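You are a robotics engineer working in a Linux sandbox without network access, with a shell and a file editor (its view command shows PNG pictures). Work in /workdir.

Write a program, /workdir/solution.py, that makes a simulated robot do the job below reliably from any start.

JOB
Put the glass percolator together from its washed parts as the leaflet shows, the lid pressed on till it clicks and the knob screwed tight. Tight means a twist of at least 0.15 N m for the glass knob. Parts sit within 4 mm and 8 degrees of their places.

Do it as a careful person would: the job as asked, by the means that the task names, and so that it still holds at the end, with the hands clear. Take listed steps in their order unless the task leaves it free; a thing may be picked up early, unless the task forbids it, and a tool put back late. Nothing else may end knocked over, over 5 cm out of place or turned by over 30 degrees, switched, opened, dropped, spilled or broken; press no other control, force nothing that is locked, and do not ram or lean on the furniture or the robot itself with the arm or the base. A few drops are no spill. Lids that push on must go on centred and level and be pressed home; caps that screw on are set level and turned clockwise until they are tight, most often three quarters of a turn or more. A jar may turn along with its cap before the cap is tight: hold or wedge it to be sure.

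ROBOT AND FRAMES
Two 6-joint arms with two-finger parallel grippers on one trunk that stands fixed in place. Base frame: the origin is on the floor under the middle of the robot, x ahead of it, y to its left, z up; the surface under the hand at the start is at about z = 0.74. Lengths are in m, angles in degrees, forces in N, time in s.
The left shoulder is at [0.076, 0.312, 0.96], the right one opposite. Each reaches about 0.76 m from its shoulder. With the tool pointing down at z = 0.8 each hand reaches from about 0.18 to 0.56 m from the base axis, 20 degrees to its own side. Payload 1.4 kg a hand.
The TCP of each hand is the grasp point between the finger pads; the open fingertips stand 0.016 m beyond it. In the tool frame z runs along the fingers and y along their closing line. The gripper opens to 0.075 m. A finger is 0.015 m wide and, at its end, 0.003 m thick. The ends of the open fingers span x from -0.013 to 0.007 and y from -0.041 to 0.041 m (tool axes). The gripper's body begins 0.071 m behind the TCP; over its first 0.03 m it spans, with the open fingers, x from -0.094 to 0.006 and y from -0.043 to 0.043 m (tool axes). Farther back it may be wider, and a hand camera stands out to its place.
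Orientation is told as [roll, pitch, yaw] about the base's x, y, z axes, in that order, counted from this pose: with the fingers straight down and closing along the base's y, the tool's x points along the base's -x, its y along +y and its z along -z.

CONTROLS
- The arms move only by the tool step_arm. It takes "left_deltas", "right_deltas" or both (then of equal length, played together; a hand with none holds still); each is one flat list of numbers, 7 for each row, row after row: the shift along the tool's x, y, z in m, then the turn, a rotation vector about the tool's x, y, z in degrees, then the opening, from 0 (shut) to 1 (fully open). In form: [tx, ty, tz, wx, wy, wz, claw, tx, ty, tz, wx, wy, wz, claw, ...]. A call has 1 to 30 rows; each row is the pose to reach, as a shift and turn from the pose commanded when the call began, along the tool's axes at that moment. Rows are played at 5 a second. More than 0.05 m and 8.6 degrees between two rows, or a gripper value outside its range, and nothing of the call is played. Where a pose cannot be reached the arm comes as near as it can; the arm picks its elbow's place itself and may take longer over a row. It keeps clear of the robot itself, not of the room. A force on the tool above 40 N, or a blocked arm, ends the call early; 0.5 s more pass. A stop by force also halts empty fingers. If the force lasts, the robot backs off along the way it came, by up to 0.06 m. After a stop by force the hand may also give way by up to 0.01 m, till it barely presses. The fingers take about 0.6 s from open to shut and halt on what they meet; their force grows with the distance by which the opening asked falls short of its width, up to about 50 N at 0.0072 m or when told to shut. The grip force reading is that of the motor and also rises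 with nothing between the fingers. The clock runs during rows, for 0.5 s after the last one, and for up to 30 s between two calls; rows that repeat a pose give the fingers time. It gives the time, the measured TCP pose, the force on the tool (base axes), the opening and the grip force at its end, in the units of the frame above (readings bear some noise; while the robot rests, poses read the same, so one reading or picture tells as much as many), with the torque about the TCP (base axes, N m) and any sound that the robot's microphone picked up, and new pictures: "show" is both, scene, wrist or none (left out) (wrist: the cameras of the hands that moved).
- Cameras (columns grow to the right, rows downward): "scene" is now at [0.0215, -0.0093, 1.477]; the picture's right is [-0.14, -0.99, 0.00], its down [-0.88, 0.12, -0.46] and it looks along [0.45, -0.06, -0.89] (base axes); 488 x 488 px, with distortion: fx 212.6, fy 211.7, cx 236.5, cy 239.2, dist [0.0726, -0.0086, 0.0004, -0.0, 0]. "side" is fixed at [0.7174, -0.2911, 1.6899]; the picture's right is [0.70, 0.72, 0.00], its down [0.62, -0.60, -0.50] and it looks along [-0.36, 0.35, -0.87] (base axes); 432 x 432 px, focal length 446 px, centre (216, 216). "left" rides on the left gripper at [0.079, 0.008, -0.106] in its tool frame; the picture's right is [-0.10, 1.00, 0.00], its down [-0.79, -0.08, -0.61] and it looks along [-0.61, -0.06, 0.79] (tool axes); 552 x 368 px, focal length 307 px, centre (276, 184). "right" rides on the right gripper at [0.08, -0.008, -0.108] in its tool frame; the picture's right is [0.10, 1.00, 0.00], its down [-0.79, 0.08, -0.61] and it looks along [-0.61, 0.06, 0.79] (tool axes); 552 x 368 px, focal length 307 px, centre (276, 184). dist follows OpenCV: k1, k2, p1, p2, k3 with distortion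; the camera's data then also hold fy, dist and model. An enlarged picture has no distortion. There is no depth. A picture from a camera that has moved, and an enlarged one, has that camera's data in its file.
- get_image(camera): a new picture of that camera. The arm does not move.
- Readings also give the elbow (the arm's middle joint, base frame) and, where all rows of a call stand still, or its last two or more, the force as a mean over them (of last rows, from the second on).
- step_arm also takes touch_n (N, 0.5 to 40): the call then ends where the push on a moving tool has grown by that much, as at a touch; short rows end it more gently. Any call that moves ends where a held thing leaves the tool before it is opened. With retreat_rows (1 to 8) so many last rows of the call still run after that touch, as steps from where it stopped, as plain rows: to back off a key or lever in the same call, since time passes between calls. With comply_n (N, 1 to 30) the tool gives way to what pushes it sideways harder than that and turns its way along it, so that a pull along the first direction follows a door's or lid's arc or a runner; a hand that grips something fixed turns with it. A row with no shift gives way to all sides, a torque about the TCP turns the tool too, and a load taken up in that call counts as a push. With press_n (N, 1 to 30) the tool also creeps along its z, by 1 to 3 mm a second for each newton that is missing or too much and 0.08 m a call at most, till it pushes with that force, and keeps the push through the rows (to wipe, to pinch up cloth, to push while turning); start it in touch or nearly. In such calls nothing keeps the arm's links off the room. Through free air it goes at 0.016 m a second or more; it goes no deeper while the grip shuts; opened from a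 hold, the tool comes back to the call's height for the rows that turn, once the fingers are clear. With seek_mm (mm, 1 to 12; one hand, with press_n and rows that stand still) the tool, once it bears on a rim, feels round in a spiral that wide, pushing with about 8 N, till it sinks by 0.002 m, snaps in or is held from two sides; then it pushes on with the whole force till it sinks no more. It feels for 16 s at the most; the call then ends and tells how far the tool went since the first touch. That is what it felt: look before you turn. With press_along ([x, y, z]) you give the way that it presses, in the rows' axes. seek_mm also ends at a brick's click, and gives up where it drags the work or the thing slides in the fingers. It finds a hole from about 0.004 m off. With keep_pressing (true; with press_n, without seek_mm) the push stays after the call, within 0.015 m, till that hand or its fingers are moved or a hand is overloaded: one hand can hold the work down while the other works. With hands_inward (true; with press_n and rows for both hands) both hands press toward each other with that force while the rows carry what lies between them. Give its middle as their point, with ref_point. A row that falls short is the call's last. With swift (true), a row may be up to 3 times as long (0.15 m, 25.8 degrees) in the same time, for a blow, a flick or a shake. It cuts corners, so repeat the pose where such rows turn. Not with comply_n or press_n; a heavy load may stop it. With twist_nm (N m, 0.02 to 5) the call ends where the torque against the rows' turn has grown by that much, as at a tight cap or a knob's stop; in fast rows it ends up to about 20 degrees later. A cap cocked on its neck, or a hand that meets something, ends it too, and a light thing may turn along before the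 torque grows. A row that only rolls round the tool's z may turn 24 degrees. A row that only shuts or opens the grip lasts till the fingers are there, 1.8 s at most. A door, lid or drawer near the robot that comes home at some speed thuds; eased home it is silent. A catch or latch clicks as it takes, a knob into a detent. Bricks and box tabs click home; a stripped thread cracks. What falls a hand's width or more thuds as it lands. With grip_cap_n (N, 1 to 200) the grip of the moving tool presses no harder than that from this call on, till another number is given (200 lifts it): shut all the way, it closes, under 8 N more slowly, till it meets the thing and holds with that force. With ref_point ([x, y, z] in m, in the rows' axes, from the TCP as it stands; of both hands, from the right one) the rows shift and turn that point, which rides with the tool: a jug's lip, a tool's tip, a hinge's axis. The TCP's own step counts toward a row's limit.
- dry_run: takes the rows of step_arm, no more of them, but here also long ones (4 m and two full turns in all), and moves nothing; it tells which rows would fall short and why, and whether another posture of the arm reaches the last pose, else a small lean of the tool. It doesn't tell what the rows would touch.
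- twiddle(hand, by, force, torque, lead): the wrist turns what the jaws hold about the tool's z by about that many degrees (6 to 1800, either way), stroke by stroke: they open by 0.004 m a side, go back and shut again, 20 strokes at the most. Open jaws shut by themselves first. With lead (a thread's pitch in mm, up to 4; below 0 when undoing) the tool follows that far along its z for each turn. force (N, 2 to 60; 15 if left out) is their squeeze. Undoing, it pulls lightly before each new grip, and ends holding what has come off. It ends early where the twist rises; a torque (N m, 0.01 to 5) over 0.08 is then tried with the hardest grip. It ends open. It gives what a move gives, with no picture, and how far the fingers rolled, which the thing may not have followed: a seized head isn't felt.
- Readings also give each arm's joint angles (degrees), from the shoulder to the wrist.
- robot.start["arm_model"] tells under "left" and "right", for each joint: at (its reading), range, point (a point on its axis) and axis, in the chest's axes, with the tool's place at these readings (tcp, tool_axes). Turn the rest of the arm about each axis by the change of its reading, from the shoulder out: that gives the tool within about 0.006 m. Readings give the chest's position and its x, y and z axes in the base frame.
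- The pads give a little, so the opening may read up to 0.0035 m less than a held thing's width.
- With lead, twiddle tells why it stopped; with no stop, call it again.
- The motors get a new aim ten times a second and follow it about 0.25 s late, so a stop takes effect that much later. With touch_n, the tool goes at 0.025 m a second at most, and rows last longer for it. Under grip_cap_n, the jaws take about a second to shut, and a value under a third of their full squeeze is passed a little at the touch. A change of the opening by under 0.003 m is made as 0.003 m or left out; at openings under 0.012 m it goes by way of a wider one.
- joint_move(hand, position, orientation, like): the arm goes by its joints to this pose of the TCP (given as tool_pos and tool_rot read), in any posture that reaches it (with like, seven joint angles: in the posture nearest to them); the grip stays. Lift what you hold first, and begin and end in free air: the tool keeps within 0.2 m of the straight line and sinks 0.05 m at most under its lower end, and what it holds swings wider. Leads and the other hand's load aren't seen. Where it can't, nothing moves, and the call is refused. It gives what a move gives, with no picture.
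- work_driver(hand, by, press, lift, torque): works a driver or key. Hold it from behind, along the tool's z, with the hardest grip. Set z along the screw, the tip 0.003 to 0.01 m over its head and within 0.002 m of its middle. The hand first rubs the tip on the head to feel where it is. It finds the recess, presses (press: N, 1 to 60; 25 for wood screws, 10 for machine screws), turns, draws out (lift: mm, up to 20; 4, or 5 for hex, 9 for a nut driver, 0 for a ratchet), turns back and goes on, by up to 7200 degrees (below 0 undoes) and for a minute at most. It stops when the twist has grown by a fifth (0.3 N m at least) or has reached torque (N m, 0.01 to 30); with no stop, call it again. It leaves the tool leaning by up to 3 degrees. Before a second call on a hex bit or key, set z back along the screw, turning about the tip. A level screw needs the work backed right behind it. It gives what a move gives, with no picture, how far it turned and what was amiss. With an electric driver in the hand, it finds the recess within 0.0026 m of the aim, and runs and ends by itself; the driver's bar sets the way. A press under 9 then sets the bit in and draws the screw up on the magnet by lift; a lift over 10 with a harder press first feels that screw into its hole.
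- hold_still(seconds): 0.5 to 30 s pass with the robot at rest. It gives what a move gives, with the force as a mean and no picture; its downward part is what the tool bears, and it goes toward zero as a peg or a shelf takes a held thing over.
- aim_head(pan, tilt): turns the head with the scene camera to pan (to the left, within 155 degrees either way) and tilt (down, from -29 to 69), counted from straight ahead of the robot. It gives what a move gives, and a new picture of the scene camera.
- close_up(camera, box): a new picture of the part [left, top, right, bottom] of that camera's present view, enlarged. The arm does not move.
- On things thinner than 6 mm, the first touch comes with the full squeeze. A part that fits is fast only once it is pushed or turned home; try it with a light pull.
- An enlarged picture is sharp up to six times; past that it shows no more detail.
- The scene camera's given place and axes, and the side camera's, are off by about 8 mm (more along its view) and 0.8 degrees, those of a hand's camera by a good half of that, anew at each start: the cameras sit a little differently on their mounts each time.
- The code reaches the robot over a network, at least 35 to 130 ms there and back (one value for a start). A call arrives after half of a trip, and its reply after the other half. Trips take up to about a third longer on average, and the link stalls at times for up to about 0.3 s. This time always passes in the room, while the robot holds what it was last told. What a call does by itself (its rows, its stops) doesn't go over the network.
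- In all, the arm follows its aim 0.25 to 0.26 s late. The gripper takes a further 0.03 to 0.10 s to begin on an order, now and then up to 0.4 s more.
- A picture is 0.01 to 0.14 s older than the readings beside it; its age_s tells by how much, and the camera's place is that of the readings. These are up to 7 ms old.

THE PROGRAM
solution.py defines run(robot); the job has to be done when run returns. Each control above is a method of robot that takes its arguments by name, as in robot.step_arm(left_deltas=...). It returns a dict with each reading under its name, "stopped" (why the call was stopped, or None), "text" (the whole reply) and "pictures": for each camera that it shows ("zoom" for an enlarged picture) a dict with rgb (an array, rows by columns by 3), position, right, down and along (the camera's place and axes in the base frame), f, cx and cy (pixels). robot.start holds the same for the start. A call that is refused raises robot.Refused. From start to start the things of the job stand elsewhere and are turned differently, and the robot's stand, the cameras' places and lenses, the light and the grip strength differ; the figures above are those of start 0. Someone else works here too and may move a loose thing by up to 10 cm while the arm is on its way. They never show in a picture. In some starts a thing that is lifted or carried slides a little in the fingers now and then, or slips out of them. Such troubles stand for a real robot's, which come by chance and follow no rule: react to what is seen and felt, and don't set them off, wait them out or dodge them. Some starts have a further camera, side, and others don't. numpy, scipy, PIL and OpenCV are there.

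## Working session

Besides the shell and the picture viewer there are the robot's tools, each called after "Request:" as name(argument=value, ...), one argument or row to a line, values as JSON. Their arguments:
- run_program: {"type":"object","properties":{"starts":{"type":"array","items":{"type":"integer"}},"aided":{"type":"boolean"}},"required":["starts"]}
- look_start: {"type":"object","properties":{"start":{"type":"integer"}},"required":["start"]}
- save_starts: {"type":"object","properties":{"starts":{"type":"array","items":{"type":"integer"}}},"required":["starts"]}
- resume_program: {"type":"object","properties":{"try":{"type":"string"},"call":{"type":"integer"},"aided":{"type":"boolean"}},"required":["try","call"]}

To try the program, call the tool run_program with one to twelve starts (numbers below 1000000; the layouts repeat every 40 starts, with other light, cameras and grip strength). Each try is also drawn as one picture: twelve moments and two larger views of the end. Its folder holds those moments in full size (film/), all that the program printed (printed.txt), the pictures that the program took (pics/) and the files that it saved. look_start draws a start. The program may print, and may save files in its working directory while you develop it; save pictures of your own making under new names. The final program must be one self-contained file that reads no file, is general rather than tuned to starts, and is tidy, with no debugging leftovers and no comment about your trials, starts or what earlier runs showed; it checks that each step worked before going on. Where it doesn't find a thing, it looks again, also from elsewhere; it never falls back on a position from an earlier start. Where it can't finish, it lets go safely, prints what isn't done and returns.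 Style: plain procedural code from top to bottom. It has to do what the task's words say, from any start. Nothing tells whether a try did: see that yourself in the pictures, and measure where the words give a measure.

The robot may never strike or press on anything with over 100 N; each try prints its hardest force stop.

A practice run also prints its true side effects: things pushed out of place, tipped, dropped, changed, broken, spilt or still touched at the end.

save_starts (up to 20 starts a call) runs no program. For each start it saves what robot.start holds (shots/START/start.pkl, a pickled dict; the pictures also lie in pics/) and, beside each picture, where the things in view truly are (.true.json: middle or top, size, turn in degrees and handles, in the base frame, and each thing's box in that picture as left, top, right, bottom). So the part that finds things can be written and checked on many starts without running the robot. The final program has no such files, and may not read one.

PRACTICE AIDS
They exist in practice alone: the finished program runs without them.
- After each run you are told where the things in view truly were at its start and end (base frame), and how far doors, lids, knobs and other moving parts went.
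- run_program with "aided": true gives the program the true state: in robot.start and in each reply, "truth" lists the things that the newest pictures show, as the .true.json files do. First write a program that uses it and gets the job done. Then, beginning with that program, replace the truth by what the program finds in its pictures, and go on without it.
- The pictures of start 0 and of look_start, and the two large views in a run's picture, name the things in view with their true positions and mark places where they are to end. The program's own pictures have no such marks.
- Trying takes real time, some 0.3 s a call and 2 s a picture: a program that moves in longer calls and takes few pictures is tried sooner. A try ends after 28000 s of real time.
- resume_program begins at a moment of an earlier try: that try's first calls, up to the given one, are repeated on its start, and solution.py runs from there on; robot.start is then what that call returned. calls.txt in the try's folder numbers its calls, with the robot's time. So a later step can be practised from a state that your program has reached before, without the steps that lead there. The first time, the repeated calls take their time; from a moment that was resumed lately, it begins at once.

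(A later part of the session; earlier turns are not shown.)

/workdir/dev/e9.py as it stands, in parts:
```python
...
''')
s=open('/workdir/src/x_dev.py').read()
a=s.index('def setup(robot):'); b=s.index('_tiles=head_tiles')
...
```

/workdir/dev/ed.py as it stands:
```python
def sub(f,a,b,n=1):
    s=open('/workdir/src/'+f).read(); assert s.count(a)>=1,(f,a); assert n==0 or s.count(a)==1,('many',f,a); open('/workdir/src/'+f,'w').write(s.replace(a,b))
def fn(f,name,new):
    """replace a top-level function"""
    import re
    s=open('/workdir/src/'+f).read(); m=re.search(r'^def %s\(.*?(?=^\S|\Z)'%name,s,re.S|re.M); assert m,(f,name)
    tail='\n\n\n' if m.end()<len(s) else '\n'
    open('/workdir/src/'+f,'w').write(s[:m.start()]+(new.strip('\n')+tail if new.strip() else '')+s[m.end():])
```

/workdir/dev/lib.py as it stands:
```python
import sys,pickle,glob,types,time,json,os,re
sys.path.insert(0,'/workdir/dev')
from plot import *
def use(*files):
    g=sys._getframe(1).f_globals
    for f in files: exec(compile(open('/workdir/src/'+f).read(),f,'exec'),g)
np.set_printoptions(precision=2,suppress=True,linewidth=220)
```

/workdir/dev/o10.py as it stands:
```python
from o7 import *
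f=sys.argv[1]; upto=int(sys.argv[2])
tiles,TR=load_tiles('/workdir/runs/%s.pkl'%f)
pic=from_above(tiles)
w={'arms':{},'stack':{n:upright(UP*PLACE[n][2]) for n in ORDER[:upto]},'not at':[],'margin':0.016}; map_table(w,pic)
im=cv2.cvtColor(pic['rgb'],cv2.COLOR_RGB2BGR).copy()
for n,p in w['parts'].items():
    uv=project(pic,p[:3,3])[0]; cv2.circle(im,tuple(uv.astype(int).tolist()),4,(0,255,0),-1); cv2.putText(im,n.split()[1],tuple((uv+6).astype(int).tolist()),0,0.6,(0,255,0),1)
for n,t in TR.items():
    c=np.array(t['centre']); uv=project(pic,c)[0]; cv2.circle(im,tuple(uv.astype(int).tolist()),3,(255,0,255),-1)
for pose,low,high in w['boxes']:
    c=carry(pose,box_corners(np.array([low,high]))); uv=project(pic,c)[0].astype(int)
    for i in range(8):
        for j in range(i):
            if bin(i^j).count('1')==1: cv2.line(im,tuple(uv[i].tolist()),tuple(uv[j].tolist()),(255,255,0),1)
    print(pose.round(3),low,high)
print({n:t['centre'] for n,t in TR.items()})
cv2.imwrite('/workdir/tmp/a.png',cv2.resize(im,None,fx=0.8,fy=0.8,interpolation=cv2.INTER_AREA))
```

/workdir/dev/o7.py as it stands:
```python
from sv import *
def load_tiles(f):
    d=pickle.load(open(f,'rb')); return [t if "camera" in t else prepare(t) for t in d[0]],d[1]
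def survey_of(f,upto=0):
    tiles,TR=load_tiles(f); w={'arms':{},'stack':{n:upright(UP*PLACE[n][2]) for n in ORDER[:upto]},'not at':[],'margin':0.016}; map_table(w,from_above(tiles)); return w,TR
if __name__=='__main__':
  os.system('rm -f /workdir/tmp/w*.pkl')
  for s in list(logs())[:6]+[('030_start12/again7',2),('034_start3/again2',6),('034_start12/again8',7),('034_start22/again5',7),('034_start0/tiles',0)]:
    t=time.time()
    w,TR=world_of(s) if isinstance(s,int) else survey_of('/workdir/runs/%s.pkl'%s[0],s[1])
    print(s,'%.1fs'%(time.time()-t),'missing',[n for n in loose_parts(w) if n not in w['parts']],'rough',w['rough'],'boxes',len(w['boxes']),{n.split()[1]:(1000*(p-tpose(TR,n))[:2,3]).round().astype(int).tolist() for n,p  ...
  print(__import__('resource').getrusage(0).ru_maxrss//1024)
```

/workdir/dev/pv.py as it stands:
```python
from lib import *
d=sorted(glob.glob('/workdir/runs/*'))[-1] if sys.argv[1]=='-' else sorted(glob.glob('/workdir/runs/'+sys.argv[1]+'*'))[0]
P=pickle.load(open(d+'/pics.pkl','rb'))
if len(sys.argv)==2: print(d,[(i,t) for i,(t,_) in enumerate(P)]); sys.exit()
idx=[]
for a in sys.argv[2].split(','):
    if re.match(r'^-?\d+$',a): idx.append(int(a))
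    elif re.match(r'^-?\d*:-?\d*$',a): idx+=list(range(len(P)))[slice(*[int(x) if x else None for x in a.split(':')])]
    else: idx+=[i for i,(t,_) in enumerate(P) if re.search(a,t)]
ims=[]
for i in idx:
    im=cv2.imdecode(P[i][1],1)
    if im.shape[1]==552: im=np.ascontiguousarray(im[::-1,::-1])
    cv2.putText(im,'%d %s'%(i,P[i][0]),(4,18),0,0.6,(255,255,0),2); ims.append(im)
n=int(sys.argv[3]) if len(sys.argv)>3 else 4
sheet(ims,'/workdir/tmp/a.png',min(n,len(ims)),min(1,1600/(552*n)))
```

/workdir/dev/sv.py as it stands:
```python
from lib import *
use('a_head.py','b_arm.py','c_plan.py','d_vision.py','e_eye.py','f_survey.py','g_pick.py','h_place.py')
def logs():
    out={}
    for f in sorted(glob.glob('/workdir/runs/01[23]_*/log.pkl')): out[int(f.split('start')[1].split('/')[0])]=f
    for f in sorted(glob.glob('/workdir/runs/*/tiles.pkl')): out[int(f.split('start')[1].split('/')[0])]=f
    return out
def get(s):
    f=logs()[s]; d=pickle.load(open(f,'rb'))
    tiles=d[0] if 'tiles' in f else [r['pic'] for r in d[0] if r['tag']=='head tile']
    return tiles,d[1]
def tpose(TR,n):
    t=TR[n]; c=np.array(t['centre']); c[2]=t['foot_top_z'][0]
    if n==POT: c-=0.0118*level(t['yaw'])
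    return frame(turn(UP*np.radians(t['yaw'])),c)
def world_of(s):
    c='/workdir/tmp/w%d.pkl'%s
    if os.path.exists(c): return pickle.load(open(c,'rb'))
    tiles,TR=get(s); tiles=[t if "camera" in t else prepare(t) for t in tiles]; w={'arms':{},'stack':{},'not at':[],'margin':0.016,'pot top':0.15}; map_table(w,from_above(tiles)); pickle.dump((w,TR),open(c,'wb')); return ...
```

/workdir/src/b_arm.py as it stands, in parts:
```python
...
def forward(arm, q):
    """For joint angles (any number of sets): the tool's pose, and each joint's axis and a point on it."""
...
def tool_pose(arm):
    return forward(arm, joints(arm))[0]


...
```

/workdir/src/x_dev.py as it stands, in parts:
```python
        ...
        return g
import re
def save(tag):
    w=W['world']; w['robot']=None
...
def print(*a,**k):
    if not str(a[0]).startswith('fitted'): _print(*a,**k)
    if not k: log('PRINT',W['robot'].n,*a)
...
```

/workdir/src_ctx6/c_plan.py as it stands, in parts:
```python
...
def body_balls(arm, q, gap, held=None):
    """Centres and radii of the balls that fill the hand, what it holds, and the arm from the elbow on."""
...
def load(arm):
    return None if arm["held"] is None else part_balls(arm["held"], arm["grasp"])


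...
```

View /workdir/tmp/a.png

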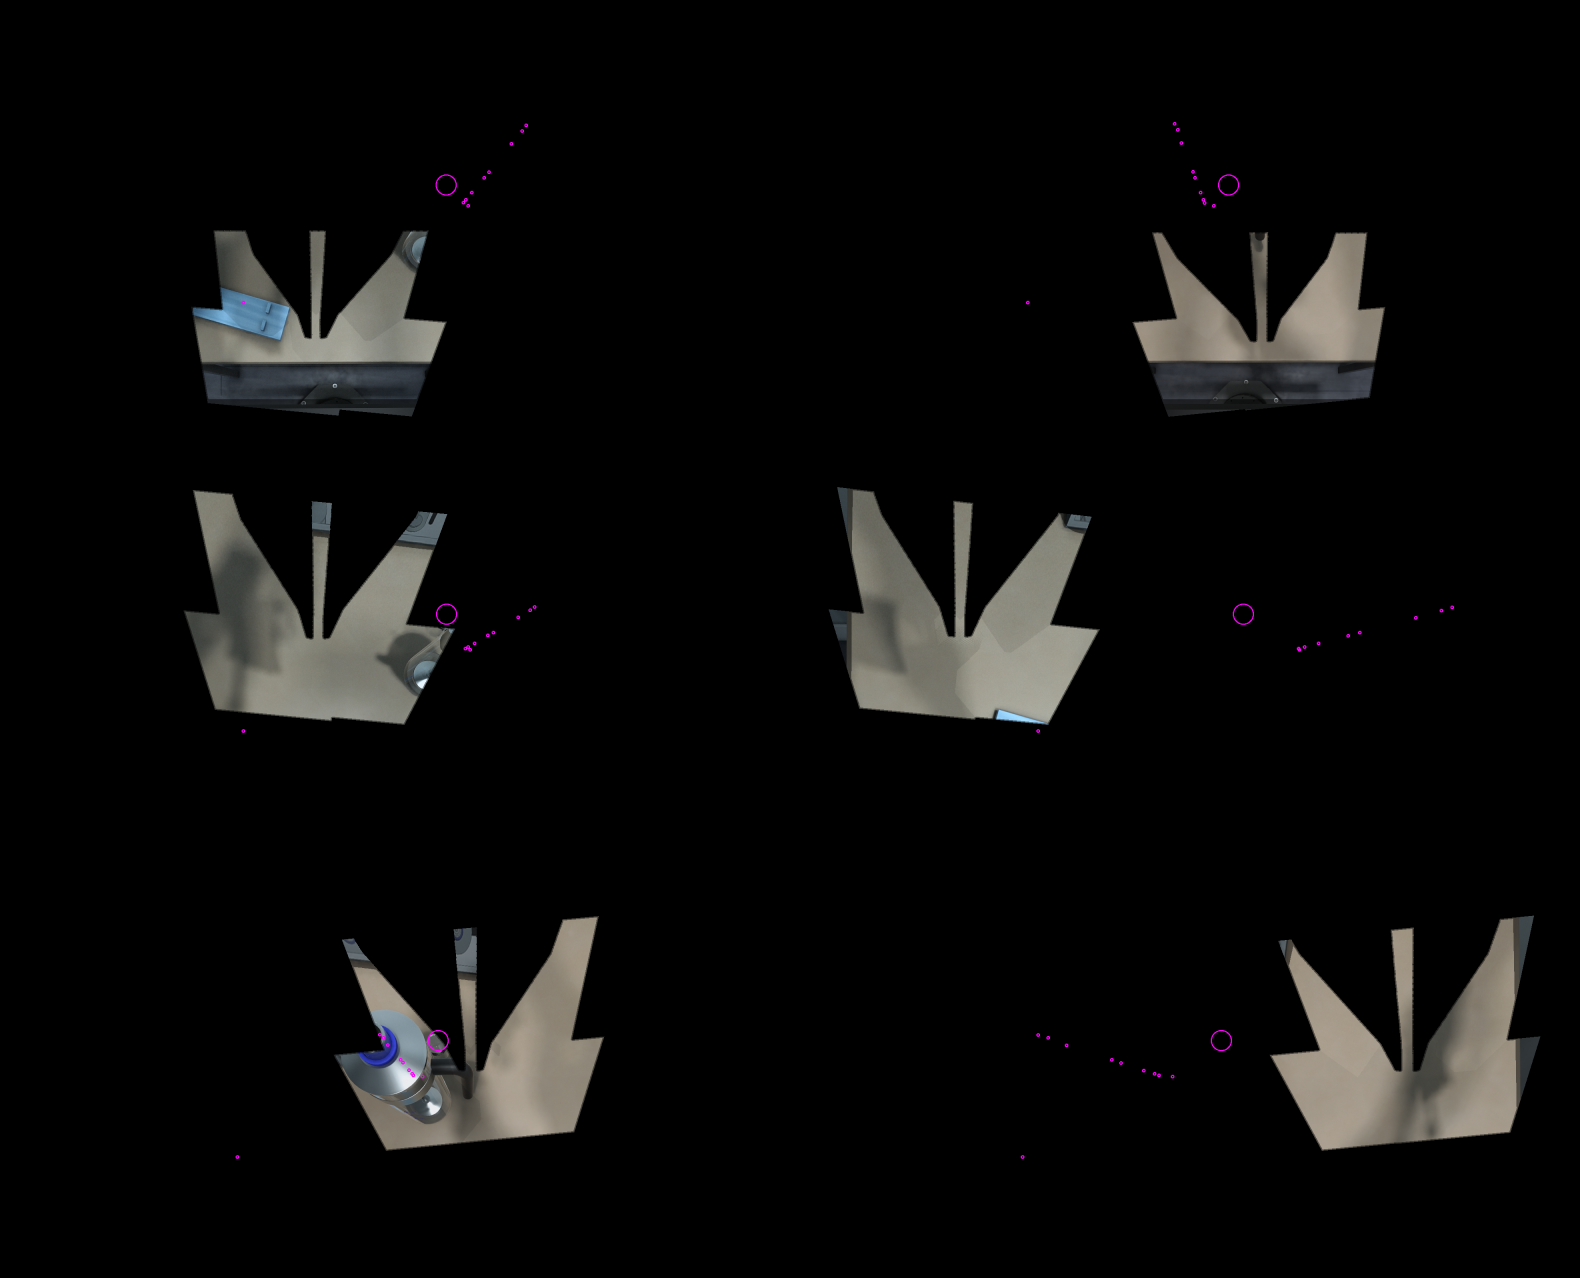

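```bash
cd /workdir/dev; ls ../runs/037_start10 | tr '\n' ' '; grep -n "^survey\|MOVED" ../runs/037_start10/log.txt | cut -c1-300; sed -n '/619 route/,/795 picked/p' ../runs/037_start10/log.txt | grep "look\|route\|!!" | cut -c1-150; python3 o10.py 037_start10/again6 8
```

```text
again2.pkl again3.pkl again4.pkl again5.pkl again6.pkl again7.pkl again8.pkl again9.pkl calls.txt film film.png log.txt pics pics.pkl printed.txt solution.py state_143.pkl state_190.pkl state_228.pkl state_279.pkl state_321.pkl state_371.pkl state_433.pkl state_619.pkl state_8.pkl tiles.pkl 4:survey {'pot': [-2.0, -7.0, 0.0], 'lid': [6.0, -7.0, 0.0], 'knob': [-1.0, -15.0, 0.0], 'basket': [1.0, -9.0, 0.0], 'filter': [-2.0, -13.0, 0.0], 'collar': [7.0, -9.0, 0.0], 'stem': [8.0, -4.0, 0.0], 'plate': [6.0, -12.0, 0.0], 'ring': [11.0, -6.0, 0.0], 'spring': [17.0, -2.0, 0.0]}
52:survey {'pot': [-2.0, -7.0, 0.0], 'lid': [6.0, -7.0, 0.0], 'knob': [-1.0, -15.0, 0.0], 'basket': [1.0, -9.0, 0.0], 'filter': [-2.0, -13.0, 0.0], 'collar': [7.0, -9.0, 0.0], 'plate': [6.0, -12.0, 0.0], 'ring': [11.0, -6.0, 0.0], 'spring': [14.0, -4.0, 0.0]}
234:survey {'pot': [-3.0, -6.0, 0.0], 'knob': [-1.0, -15.0, 0.0], 'ring': [13.0, -1.0, 9.0]}
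241:survey {'pot': [-3.0, -6.0, 0.0], 'knob': [-1.0, -15.0, 0.0], 'ring': [13.0, -1.0, 9.0]}
275:survey {'pot': [-3.0, -6.0, 0.0], 'knob': [-1.0, -15.0, 0.0]}
282:survey {'pot': [-3.0, -6.0, 0.0], 'knob': [-1.0, -15.0, 0.0]}
290:survey {'pot': [-3.0, -6.0, 0.0], 'knob': [-1.0, -15.0, 0.0]}
298:survey {'pot': [-3.0, -6.0, 0.0], 'knob': [-1.0, -15.0, 0.0]}
316:survey {'pot': [-3.0, -6.0, 0.0], 'knob': [7.0, -10.0, 0.0]}
  619 route knob cost=3.94 left=1.0 yaw=-11.57 pitch=-40.0 goal=0.0
   look glass knob s0.43 d [17.86 -2.46  6.68] tilt [-1.59 -0.4 ]
  !! 626 stopped in row 8 (left hand): the arm was blocked (hand on something outside); the commanded pose is now the measured one []
  640 route knob cost=5.41 left=1.0 yaw=-11.57 pitch=-40.0 goal=0.0
   look glass knob s0.48 d [13.42 -0.58  1.82] tilt [ 0.34 -0.8 ]
   look glass knob s0.12 d [0.06 0.03 0.09] tilt [-0.95  0.52]
   look glass knob s0.22 d [ 5.26 13.26 -2.74] tilt [9.44 2.34]
  660 route knob cost=6.67 left=1.0 yaw=-41.57 pitch=-46.0 goal=[  0.55   0.03   0.74 -58.86 -46.  ]
   look glass knob s0.42 d [15.09 -6.08  1.67] tilt [-0.91  0.47]
   look glass knob s0.49 d [11.48 -4.93  1.56] tilt [-1.07  0.55]
   look glass knob s0.49 d [11.6  -5.19  1.49] tilt [-0.96  0.58]
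  !! 667 stopped in row 8 (left hand): the force on the tool passed its limit at 40 N (the readings are from after the stop); the commanded pose is no
  681 route knob cost=7.17 left=1.0 yaw=-11.67 pitch=-40.0 goal=0.0
   look glass knob s0.49 d [11.8   0.49  2.95] tilt [ 0.58 -0.2 ]
   look glass knob s0.44 d [10.92 -1.35  1.15] tilt [0.77 0.55]
   look glass knob s0.42 d [15.79 -2.71  0.1 ] tilt [-0.44 -0.72]
  !! 688 stopped in row 11 (left hand): the force on the tool passed its limit at 40 N (the readings are from after the stop); the commanded pose is n
  702 route knob cost=8.06 left=1.0 yaw=3.33 pitch=-46.0 goal=[  0.43   0.36   0.74  24.19 -46.  ]
   look glass knob s0.46 d [4.89 2.8  1.03] tilt [1.15 0.15]
   look glass knob s0.42 d [ 0.62 -0.35 -0.33] tilt [0.09 0.01]
   look glass knob s0.44 d [ 5.76 -0.53 -1.86] tilt [-0.38 -1.81]
   look glass knob s0.44 d [ 4.9  -3.69 -0.38] tilt [ 1.34 -0.07]
   look glass knob s0.44 d [ 5.32 -3.71 -0.44] tilt [ 1.22 -0.08]
   look glass knob s0.50 d [-4.7  -0.33  0.57] tilt [ 2.32 -0.06]
  752 route knob cost=0.02 left=1.0 yaw=8.63 pitch=-22.0 goal=0.0
   look glass knob s0.54 d [ 0.41 -1.27 -1.91] tilt [-0.1  -0.38]
   look glass knob s0.54 d [-0.66 -0.2   0.42] tilt [0.22 0.12]
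   look glass knob s0.56 d [-0.1  -1.15 -0.28] tilt [0.63 0.18]
  !! 766 stopped in row 3 (left hand): the force on the tool passed its limit at 40 N (the readings are from after the stop); the commanded pose is no
  779 route knob cost=0.46 left=1.0 yaw=-22.16 pitch=-22.0 goal=0.0
   look glass knob s0.59 d [-2.12  0.81 -1.52] tilt [0.22 0.36]
   look glass knob s0.58 d [-0.27  0.6   0.01] tilt [0.23 0.45]
   look glass knob s0.53 d [ 0.1  -0.68  0.01] tilt [0.83 0.18]
   look glass knob s0.55 d [ 0.23 -0.13 -0.09] tilt [0.74 0.33]
[[ 0.66 -0.72  0.21  0.46]
 [ 0.68  0.7   0.22  0.47]
 [-0.31 -0.    0.95  0.74]
 [ 0.    0.    0.    1.  ]] [ 0.   -0.32 -0.02] [0.15 0.12 0.29]
{'percolator pot': [0.44, -0.02, 0.806], 'pump stem': [0.444, -0.031, 0.815], 'basket spring': [0.444, -0.03, 0.811], 'brass collar': [0.443, -0.03, 0.824], 'coffee basket': [0.443, -0.03, 0.847], 'mesh filter': [0.443, -0.031, 0.841], 'spreader plate': [0.443, -0.03, 0.872], 'sealing ring': [0.445, -0.032, 0.885], 'pot lid': [0.445, -0.031, 0.881], 'glass knob': [0.723, 0.179, 0.754], 'draining board': [0.157, 0.419, 0.75], 'leaflet': [0.588, 0.48, 0.873], 'coffee bag': [0.999, 0.15, 0.847]}
```

View /workdir/tmp/a.png

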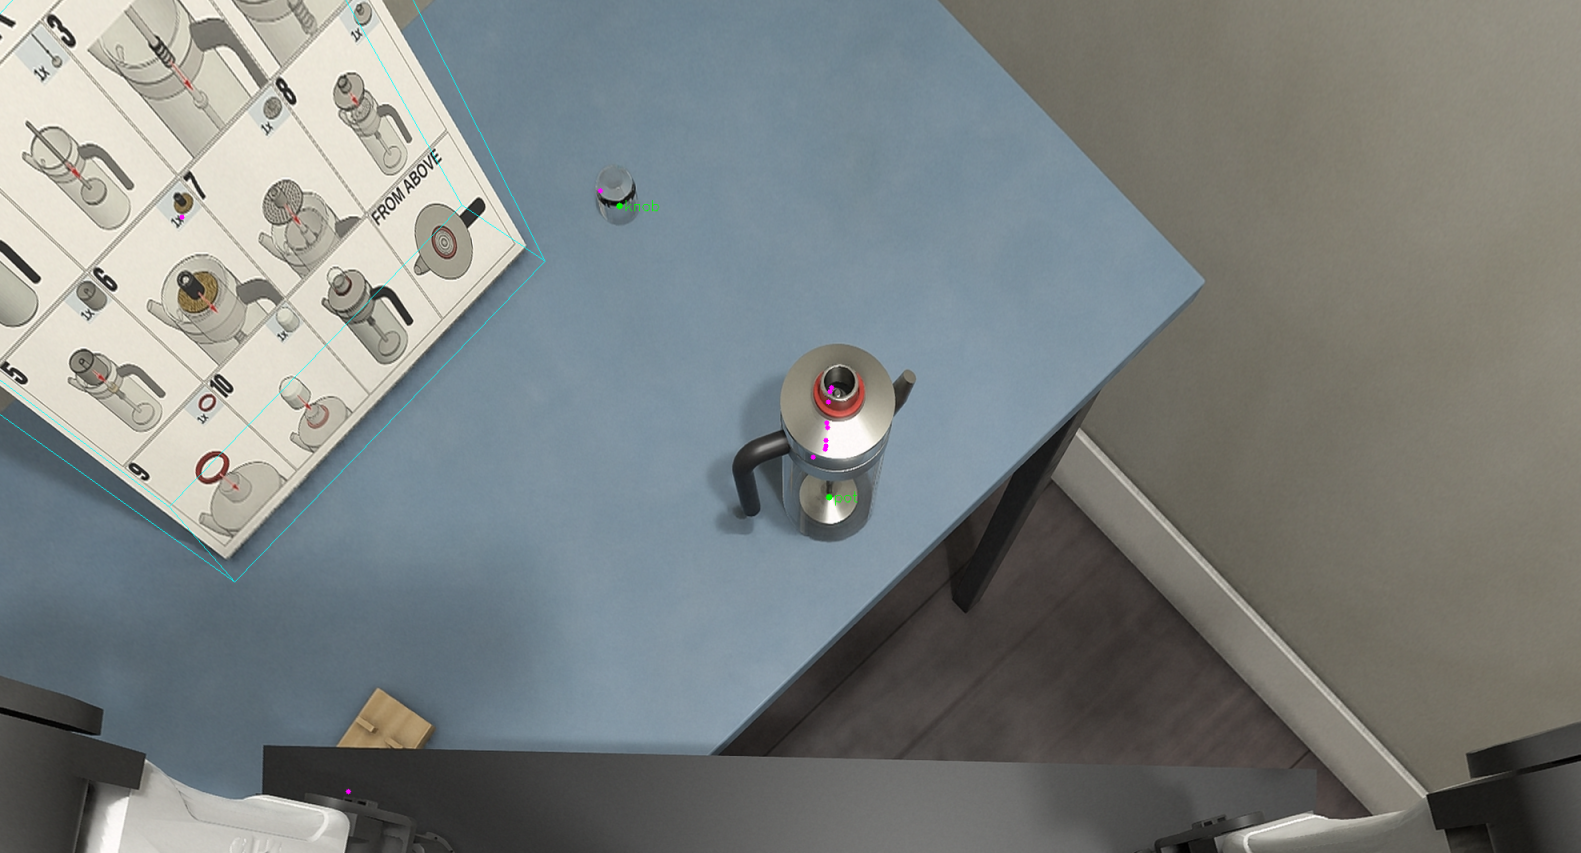

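```bash
cd /workdir/dev; python3 pv.py 037_start10 | tr ')' '\n' | grep -n "knob" | head -50 | tr '\n' ' '; sed -n '620,628p;661,668p;682,689p;753,767p' ../runs/037_start10/calls.txt | cut -c1-260
```

```text
201:, (200, 'glass knob 0.43' 202:, (201, 'trouble glass knob' 203:, (202, 'glass knob 0.48' 204:, (203, 'glass knob 0.12' 205:, (204, 'glass knob 0.22' 206:, (205, 'trouble glass knob' 207:, (206, 'glass knob 0.42' 208:, (207, 'glass knob 0.49' 209:, (208, 'glass knob 0.49' 210:, (209, 'trouble glass knob' 211:, (210, 'glass knob 0.49' 212:, (211, 'glass knob 0.44' 213:, (212, 'glass knob 0.42' 214:, (213, 'trouble glass knob' 215:, (214, 'glass knob 0.46' 216:, (215, 'glass knob 0.42' 217:, (216, 'glass knob 0.44' 218:, (217, 'glass knob 0.44' 219:, (218, 'glass knob 0.44' 220:, (219, 'glass knob 0.50' 221:, (220, 'picked glass knob' 222:, (221, 'down glass knob' 223:, (222, 'glass knob 0.54' 224:, (223, 'tipped glass knob 0.41' 225:, (224, 'glass knob 0.54' 226:, (225, 'glass knob 0.56' 227:, (226, 'trouble glass knob' 228:, (227, 'glass knob 0.59' 229:, (228, 'glass knob 0.58' 230:, (229, 'glass knob 0.53' 231:, (230, 'glass knob 0.55' 232:, (231, 'picked glass knob' 233:, (232, 'glass knob 0.57' 235:, (234, 'glass knob 0.53' 237:, (236, 'glass knob 0.56' 239:, (238, 'glass knob 0.55' 241:, (240, 'glass knob 0.57' 243:, (242, 'entered glass knob' 244:, (243, 'lowered glass knob' 245:, (244, 'released glass knob' 247:, (246, 'in glass knob 0.65' 260:, (259, 'in glass knob 0.74' 261:, (260, 'tight glass knob' 620 812.4 s step_arm
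621 815.2 s step_arm
622 821.8 s step_arm
623 826.5 s step_arm
624 826.6 s close_up
625 829.7 s step_arm
626 831.8 s step_arm
627 831.9 s get_image
628 836.9 s step_arm
661 901.2 s step_arm
662 905.9 s step_arm
663 906.0 s close_up
664 910.2 s step_arm
665 910.3 s close_up
666 910.6 s close_up
667 913.1 s step_arm
668 913.1 s get_image
682 943.6 s step_arm
683 948.4 s step_arm
684 948.4 s close_up
685 952.5 s step_arm
686 952.5 s close_up
687 952.7 s close_up
688 956.0 s step_arm
689 956.1 s get_image
753 1054.9 s step_arm
754 1054.9 s close_up
755 1055.1 s close_up
756 1057.2 s step_arm
757 1057.3 s close_up
758 1059.4 s step_arm
759 1060.5 s step_arm
760 1061.7 s step_arm
761 1062.9 s step_arm
762 1064.0 s step_arm
763 1064.1 s close_up
764 1065.4 s step_arm
765 1066.5 s step_arm
766 1067.6 s step_arm
767 1067.7 s get_image
```

```bash
cd /workdir/dev; python3 pv.py 037_start10 200:214,222:227 4
```

```text
(no output)
```

View /workdir/tmp/a.png

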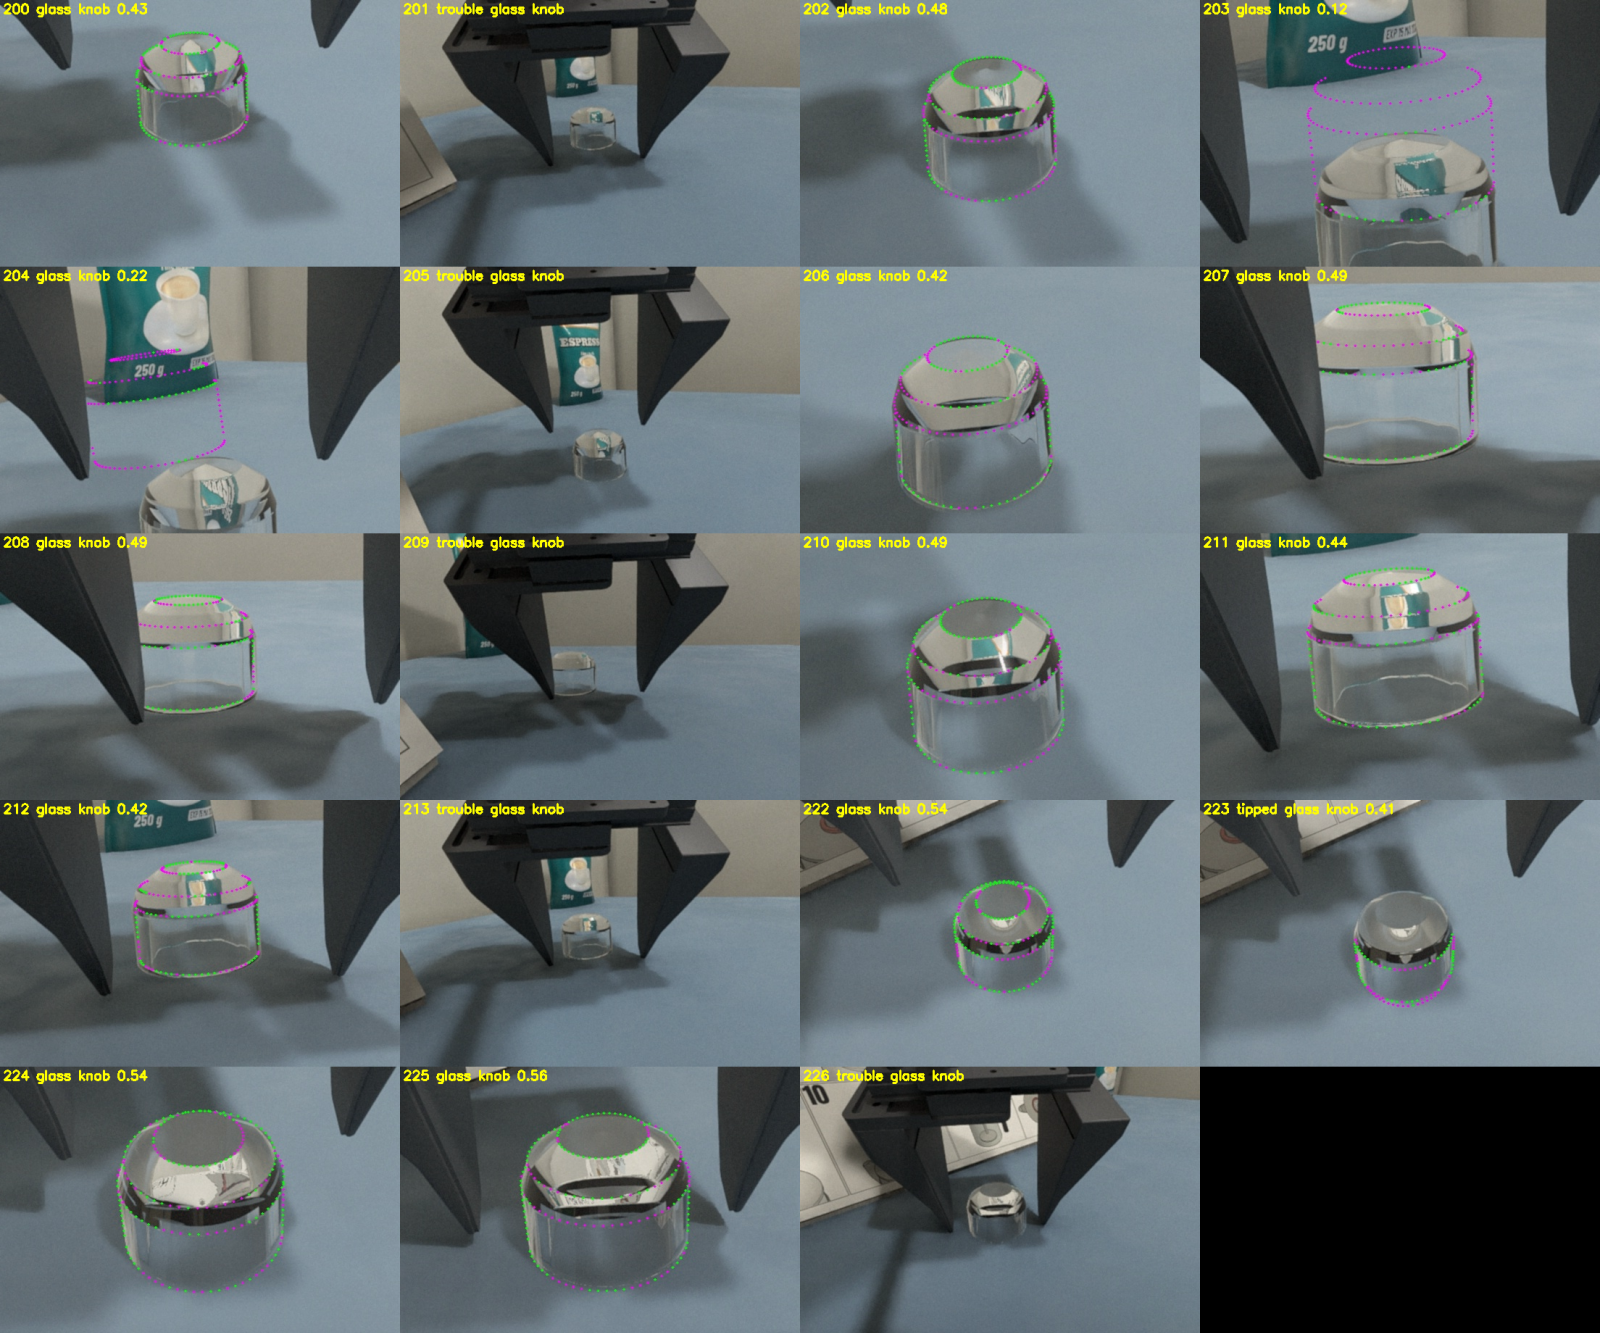

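```bash
cd /workdir; python3 - <<'EOF'
import sys; sys.path.insert(0,'dev')
from ed import *
sub('x_dev.py',"import re\n","""import re, traceback
MOVES=open('moves.txt','w')
_send=send
def send(arm,aims,gap=None,**o):
    try: _send(arm,aims,gap,**o)
    finally:
        a=np.array(aims); st=[f.name for f in traceback.extract_stack()][-5:-1]
        MOVES.write('%d %s %s n%d aim %s q %s tcp %s F %s sag %s\\n'%(W['robot'].n,arm['hand'][0],'>'.join(st),len(a),a[max(0,len(a)-2)],arm['q'],(1000*tool_pose(arm)[:3,3]).round(1),arm['force'].round(0),arm['sag'])); MOVES.flush()
""")
EOF
echo "RESUME=('037_start10',619); UPTO=9
def screw_knob(world): pass
MOST_TROUBLES=4" > src/y_t.py; dev/b.sh x_dev.py y_t.py; cat runs/037_start10/printed.txt | tail -5 | cut -c1-300
```

```text
glass knob: the left arm stopped: stopped in row 8 (left hand): the force on the tool passed its limit at 40 N (the readings are from after the stop); the commanded pose is now the measured one
glass knob: the left arm stopped: stopped in row 11 (left hand): the force on the tool passed its limit at 40 N (the readings are from after the stop); the commanded pose is now the measured one
glass knob: the left arm stopped: stopped in row 3 (left hand): the force on the tool passed its limit at 40 N (the readings are from after the stop); the commanded pose is now the measured one
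The percolator is put together.
END 1952s [('stem', 4, 0), ('spring', 62, 0), ('collar', 80, 0), ('basket', 89, 0), ('filter', 91, 0), ('plate', 125, 0), ('lid', 125, 0), ('ring', 143, 0), ('knob', 147, 0)]
```

Request:
resume_program(
  try="037_start10",
  call=619,
  aided=true,
)

```text
start 10: the program ran to its end; ended at 968 s after 72 calls; force stops 0; side effects: none; picture: runs/038_start10/film.png
truly, at the start (base frame, m): percolator pot middle [0.44, -0.02, 0.806], turned 113.0 degrees; pump stem middle [0.206, 0.272, 0.811], turned 140.0 degrees; basket spring middle [0.264, 0.538, 0.749], turned -60.0 degrees; brass collar middle [0.378, 0.319, 0.744], turned -177.0 degrees; coffee basket middle [0.502, 0.133, 0.758], turned -116.0 degrees; mesh filter middle [0.687, 0.103, 0.75], turned -66.0 degrees; spreader plate middle [0.526, 0.312, 0.748], turned -80.0 degrees; sealing ring middle [0.202, 0.395, 0.762], turned -33.0 degrees; pot lid middle [0.331, 0.229, 0.756], turned -15.0 degrees; glass knob middle [0.723, 0.179, 0.754], turned -81.0 degrees; draining board middle [0.159, 0.421, 0.75], turned -33.0 degrees; leaflet middle [0.588, 0.48, 0.873], turned -43.0 degrees
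truly, at the end (base frame, m): percolator pot middle [0.44, -0.02, 0.806], turned 113.0 degrees; pump stem middle [0.444, -0.031, 0.815], turned -171.0 degrees; basket spring middle [0.444, -0.03, 0.811], turned 165.0 degrees; brass collar middle [0.443, -0.03, 0.824], turned 125.0 degrees; coffee basket middle [0.443, -0.03, 0.847], turned -137.0 degrees; mesh filter middle [0.443, -0.031, 0.841], turned -88.0 degrees; spreader plate middle [0.443, -0.03, 0.872], turned -121.0 degrees; sealing ring middle [0.445, -0.032, 0.885], turned 145.0 degrees; pot lid middle [0.445, -0.031, 0.881], turned -10.0 degrees; glass knob middle [0.723, 0.179, 0.754], turned -81.0 degrees; draining board middle [0.157, 0.419, 0.75], turned -33.0 degrees
glass knob: the left hand does not reach so far
glass knob: the left hand does not reach so far
glass knob: the left arm stopped: stopped in row 13 (left hand): the arm was blocked (hand on something outside); the commanded pose is now the measured one
glass knob: the left hand does not reach so far
giving up: the glass knob could not be fitted
not done: glass knob
END 958s [('stem', 4, 0), ('spring', 62, 0), ('collar', 80, 0), ('basket', 89, 0), ('filter', 91, 0), ('plate', 125, 0), ('lid', 125, 0), ('ring', 143, 0), ('knob', 0, 0)]
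```

```bash
cd /workdir; cat runs/038_start10/log.txt | cut -c1-200; cut -c1-250 runs/038_start10/moves.txt | grep -v "park"
```

```text
PRINT 619 fitted: the pump stem
PRINT 619 fitted: the basket spring
PRINT 619 fitted: the brass collar
PRINT 619 fitted: the coffee basket
PRINT 619 fitted: the mesh filter
PRINT 619 fitted: the spreader plate
PRINT 619 fitted: the pot lid
PRINT 619 fitted: the sealing ring
STATE 619 glass knob
  619 route knob cost=3.94 left=1.0 yaw=-11.57 pitch=-40.0 goal=0.0
   look glass knob s0.43 d [22.44 -3.72  3.45] tilt [-0.3  -0.84]
   look glass knob s0.42 d [ 6.36  0.79 -1.73] tilt [-0.22 -0.09]
   look glass knob s0.46 d [ 6.51  0.7  -1.73] tilt [-0.22 -0.06]
PRINT 628 glass knob: the left hand does not reach so far
  629 trouble knob  true-pot [278.39 209.86] z 0 tilt 0 F [-24.   5.   3.] yaws [-81.0, -10.0, 113.0]
survey {'pot': [-3.0, -6.0, 0.0], 'knob': [-1.0, -15.0, 0.0]}
  642 route knob cost=5.37 left=1.0 yaw=-11.57 pitch=-40.0 goal=0.0
   look glass knob s0.48 d [16.06 -2.31  3.02] tilt [ 0.15 -0.87]
   look glass knob s0.41 d [ 6.57 -0.69 -0.5 ] tilt [0.35 0.5 ]
   look glass knob s0.47 d [11.98 -1.46 -1.89] tilt [-0.17 -0.02]
PRINT 648 glass knob: the left hand does not reach so far
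  649 trouble knob  true-pot [278.39 209.86] z 0 tilt 0 F [-23.   4.   1.] yaws [-81.0, -10.0, 113.0]
survey {'pot': [-3.0, -6.0, 0.0], 'knob': [-1.0, -15.0, 0.0]}
  662 route knob cost=6.64 left=1.0 yaw=-41.57 pitch=-46.0 goal=[  0.55   0.03   0.74 -58.86 -46.  ]
   look glass knob s0.44 d [13.53 -3.01 -0.21] tilt [-0.31 -0.21]
  !! 666 stopped in row 13 (left hand): the arm was blocked (hand on something outside); the commanded pose is now the measured one []
PRINT 666 glass knob: the left arm stopped: stopped in row 13 (left hand): the arm was blocked (hand on something outside); the commanded pose is now the measured one
  667 trouble knob  true-pot [278.39 209.86] z 0 tilt 0 F [ 3. -0.  1.] yaws [-81.0, -10.0, 113.0]
survey {'pot': [-3.0, -6.0, 0.0], 'knob': [-1.0, -15.0, 0.0]}
  680 route knob cost=6.99 left=1.0 yaw=-11.57 pitch=-40.0 goal=0.0
   look glass knob s0.48 d [12.91  0.14  1.63] tilt [-0.28  0.17]
   look glass knob s0.38 d [ 9.   -2.41  2.44] tilt [-1.17 -0.4 ]
   look glass knob s0.42 d [15.61 -4.36  4.36] tilt [-1.53 -1.05]
PRINT 686 glass knob: the left hand does not reach so far
PRINT 686 giving up: the glass knob could not be fitted
  687 trouble knob  true-pot [278.39 209.86] z 0 tilt 0 F [-8.  1. -1.] yaws [-81.0, -10.0, 113.0]
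PRINT 690 not done: glass knob
PRINT 691 END 958s [('stem', 4, 0), ('spring', 62, 0), ('collar', 80, 0), ('basket', 89, 0), ('filter', 91, 0), ('plate', 125, 0), ('lid', 125, 0), ('ring', 143, 0), ('knob', 0, 0)]
left err [ 1.01  0.66  0.05  3.73 -1.51  0.79 -0.08 -0.57 20.98  4.14 -3.09] kick [0.85 1.22 1.   2.86 1.15 0.92 1.06 2.99 1.   1.64 1.15 0.92]
right err [  0.06  -0.07  -0.03  -1.47   2.42  -2.79   0.06  -0.92 -13.66   4.07  -5.88] kick [0.46 2.1  1.   1.54 1.15 0.92 0.75 1.6  1.   1.25 1.15 0.92]
peak MB 402
623 l pick>travel>travel>glide n51 aim [10.55 77.46 27.53 33.19 90.47 -0.61] q [11.32 77.42 27.46 33.43 91.39 -0.2 ] tcp [709.3 166.9 795.1] F [ 1. -1. -0.] sag [-0.11 -0.38 -0.28  0.14 -0.03  0.02]
625 l pick>pick>reach>glide n8 aim [11.08 84.08 13.19 35.98 93.04 -0.09] q [11.17 81.05 22.75 32.58 91.61 -0.2 ] tcp [719.4 166.8 785.7] F [-2.  1. -1.] sag [-0.11 -0.5  -0.16  0.02 -0.03  0.02]
626 l pick>pick>reach>glide n8 aim [11.56 86.5  12.95 34.67 92.86 -0.07] q [11.18 81.56 25.69 34.24 91.8  -0.4 ] tcp [700.5 171.5 758.2] F [-24.   5.   3.] sag [-0.11 -0.38 -0.28  0.14 -0.03  0.02]
630 l finish_step>back_off>back_off>glide n21 aim [10.94 66.75 12.71 56.84 91.64 -0.55] q [11.06 65.95 14.86 55.18 91.81 -0.3 ] tcp [682.2 176.3 951.5] F [ 0.  0. -0.] sag [-0.11 -0.26 -0.4   0.26 -0.03  0.02]
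644 l pick>travel>travel>glide n51 aim [10.52 77.36 27.58 32.94 90.6  -0.61] q [11.23 76.69 27.21 32.22 91.49  0.  ] tcp [716.3 166.2 805.4] F [ 1.  0. -0.] sag [-0.11 -0.14 -0.4   0.37 -0.03  0.02]
646 l pick>pick>reach>glide n11 aim [11.31 86.2  12.94 35.67 93.1  -0.95] q [11.15 81.36 26.07 33.49 91.69 -0.3 ] tcp [701.9 170.8 758.3] F [-23.   4.   1.] sag [-0.11 -0.26 -0.28  0.25 -0.03  0.02]
650 l finish_step>back_off>back_off>glide n22 aim [10.97 66.99 12.7  56.31 91.59 -0.36] q [11.11 67.61 15.67 54.73 91.7  -0.5 ] tcp [681.5 175.7 929.2] F [ 0. -0. -1.] sag [-0.11 -0.14 -0.4   0.25 -0.03  0.02]
664 l pick>travel>travel>glide n51 aim [  7.14  75.63  33.13  28.41  68.92 -25.22] q [  6.46  73.97  33.12  27.25  67.7  -26.1 ] tcp [720.5 170.  814. ] F [-6.  0.  0.] sag [-0.08 -0.02 -0.4   0.39 -0.03  0.02]
666 l pick>pick>reach>glide n13 aim [  7.05  87.73  12.94  34.29  68.6  -25.06] q [  6.57  82.16  27.91  32.68  67.62 -25.91] tcp [696.1 171.7 747.8] F [ 3. -0.  1.] sag [-0.08  0.03 -0.28  0.39 -0.03  0.02]
668 l finish_step>back_off>back_off>glide n22 aim [  6.81  67.49  12.94  58.    69.11 -24.03] q [  6.53  60.51  28.57  49.25  67.9  -25.  ] tcp [674.4 175.1 941.3] F [-3.  1. -2.] sag [-0.08  0.03 -0.28  0.39 -0.03  0.02]
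682 l pick>travel>travel>glide n51 aim [10.81 77.36 27.89 33.37 91.35 -0.8 ] q [11.54 74.02 30.78 30.46 92.39  0.  ] tcp [715.7 165.  814.2] F [ 1. -0.  0.] sag [ 0.04  0.15 -0.28  0.63  0.09  0.14]
684 l pick>pick>reach>glide n12 aim [10.54 86.76 12.7  35.91 90.55 -1.07] q [11.25 80.49 25.66 30.95 91.89 -0.5 ] tcp [715.4 167.3 774.8] F [-8.  1. -1.] sag [ 0.04  0.27 -0.4   0.75  0.09  0.14]
688 l clear_hands>back_off>back_off>glide n20 aim [11.24 68.25 12.46 53.   91.89 -0.47] q [11.3  62.83 27.98 44.26 91.9  -0.5 ] tcp [691.9 171.8 923.2] F [ 4. -1.  1.] sag [ 0.04  0.39 -0.52  0.75  0.09  0.14]
```

```bash
cd /workdir/dev; cat > o12.py <<'EOF'
from sv import *
w,TR,_,_=pickle.load(open('/workdir/runs/037_start10/state_619.pkl','rb'))
arm=w['arms']['left']; print(arm['limits'],arm['point'],arm['axis'],arm['at'],arm['error'])
arm['error'][:6]=[ 1.01,0.66,0.05,3.73,-1.51,0.79]
for a,q in [([11.08,84.08,13.19,35.98,93.04,-0.09],[11.17,81.05,22.75,32.58,91.61,-0.2]),([11.56,86.5,12.95,34.67,92.86,-0.07],[11.18,81.56,25.69,34.24,91.8,-0.4]),([10.94,66.75,12.71,56.84,91.64,-0.55],[11.06,65.95,14.86,55.18,91.81,-0.3]),([7.05,87.73,12.94,34.29,68.6,-25.06],[6.57,82.16,27.91,32.68,67.62,-25.91]),([6.81,67.49,12.94,58.,69.11,-24.03],[6.53,60.51,28.57,49.25,67.9,-25.])]:
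    for x in (a,q):
        p,ax,pts=forward(arm,np.array(x)+arm['error'][:6]); print(1000*p[:3,3],p[:3,2],'elbow',1000*pts[2],'wrist',1000*pts[3],1000*pts[4])
        c,r=body_balls(arm,np.array(x)+arm['error'][:6],0.058); print('   lowest', np.sort(1000*(c[:,2]-r))[:1], 1000*(c[:,2]-r)[-8:])
print(arm['reply']['text'])
EOF
python3 o12.py
```

```text
[[-148.  -88.    2.  -88.    2. -118.]
 [ 173.  118.  175.   88.  178.  118.]] [[ 0.06  0.3  -0.04]
 [ 0.08  0.3   0.  ]
 [ 0.03  0.3   0.26]
 [ 0.28  0.31  0.31]
 [ 0.32  0.32  0.24]
 [ 0.28  0.32  0.2 ]] [[ 0.    0.   -1.  ]
 [-0.07  1.    0.  ]
 [-0.07  1.    0.  ]
 [-0.07  1.    0.  ]
 [ 1.    0.07  0.02]
 [-0.02 -0.02  1.  ]] [ -3.81 -10.06 102.43  86.41  91.14  -4.24] [ 0.91  0.51  0.03  3.68 -1.44  0.93  0.03 -0.83 20.82  3.31 -4.36]
[731.46 168.44 807.29] [ 0.67 -0.11 -0.73] elbow [356.35 244.04 983.81] wrist [ 601.44  191.51 1012.73] [679.02 174.97 985.69]
   lowest [792.02] [813.19 917.77 942.89 968.02 972.73 965.5  958.27 951.04]
[719.09 165.96 785.48] [ 0.63 -0.13 -0.77] elbow [354.44 243.95 997.65] wrist [601.09 190.78 997.87] [677.09 174.47 966.53]
   lowest [770.3] [799.04 900.18 923.9  947.62 957.87 957.81 957.76 957.7 ]
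[728.97 162.84 784.61] [ 0.66 -0.12 -0.74] elbow [356.78 241.56 972.7 ] wrist [602.32 186.81 992.05] [679.35 169.71 963.8 ]
   lowest [769.32] [792.65 896.31 921.05 945.79 952.05 947.21 942.37 937.53]
[700.2  170.75 758.08] [ 0.56 -0.11 -0.82] elbow [354.79 243.83 995.33] wrist [601.01 190.77 980.36] [673.98 175.12 942.23]
   lowest [742.4] [783.8  878.61 899.87 921.13 940.36 944.1  947.84 951.58]
[679.84 176.7  952.71] [ 0.63 -0.13 -0.77] elbow [ 336.63  248.64 1060.73] wrist [ 561.38  200.77 1164.93] [ 637.49  184.75 1133.7 ]
   lowest [937.51] [ 966.07 1067.31 1091.06 1114.82 1124.93 1098.88 1072.83 1046.78]
[681.64 175.31 951.29] [ 0.64 -0.13 -0.76] elbow [ 335.05  248.4  1064.1 ] wrist [ 562.05  199.57 1162.85] [ 638.28  183.36 1132.05]
   lowest [936.14] [ 963.91 1065.5  1089.39 1113.29 1122.85 1098.16 1073.48 1048.79]
[727.42 163.66 778.86] [ 0.55 -0.47 -0.69] elbow [361.09 263.49 967.11] wrist [610.52 228.2  981.16] [688.25 217.25 951.78]
   lowest [764.15] [777.19 884.78 909.08 933.38 941.16 937.65 934.13 930.62]
[696.48 171.2  748.7 ] [ 0.45 -0.47 -0.76] elbow [359.08 266.1  992.66] wrist [607.74 233.14 965.38] [680.89 223.48 925.64]
   lowest [731.5] [761.71 862.8  883.35 903.91 925.38 932.2  939.02 945.84]
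[675.3  173.93 948.21] [ 0.51 -0.45 -0.73] elbow [ 341.22  267.19 1057.65] wrist [ 570.54  235.51 1157.99] [ 646.41  225.15 1123.92]
   lowest [932.43] [ 954.24 1058.71 1081.4  1104.09 1117.99 1092.91 1067.82 1042.74]
[673.99 174.33 942.08] [ 0.51 -0.47 -0.72] elbow [ 327.32  270.26 1086.5 ] wrist [ 569.16  238.16 1150.88] [ 645.14  228.17 1116.94]
   lowest [926.31] [ 946.59 1051.69 1074.42 1097.15 1110.88 1094.79 1078.69 1062.59]
clock: 801.0
left_tool_pos: [0.0851, 0.5071, 0.9971]
left_tool_rot: [3.6, -4.8, 75.1]
left_contact_force: [-0.6, 0.0, 0.2]
left_torque: [0.0, 0.06, 0.01]
left_finger_gap: 0.0182
left_finger_force: 0.0
left_joint angles: [-79.6, -8.9, 0.0, 108.3, 75.5, 93.2, -4.4]
left_elbow: [0.0561, 0.2801, 1.2209]
right_tool_pos: [0.4445, -0.0396, 0.9438]
right_tool_rot: [3.9, -19.5, 31.3]
right_contact_force: [-0.3, -1.6, -0.1]
right_torque: [0.02, -0.01, 0.0]
right_finger_gap: 0.05
right_finger_force: 0.1
right_joint angles: [32.7, 35.4, 0.0, 66.1, 58.8, 86.6, 1.4]
right_elbow: [0.2059, -0.2059, 1.1748]
right joints allow a turn about the tool's z of: [120.0, -120.0]
chest position: [-0.0001, 0.0001, 0.9599]
chest axes: [[1.0, 0.0, 0.0], [0.0, 1.0, 0.0], [0.0, 0.0, 1.0]]
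head pan, tilt: [0.1, 59.9]
```

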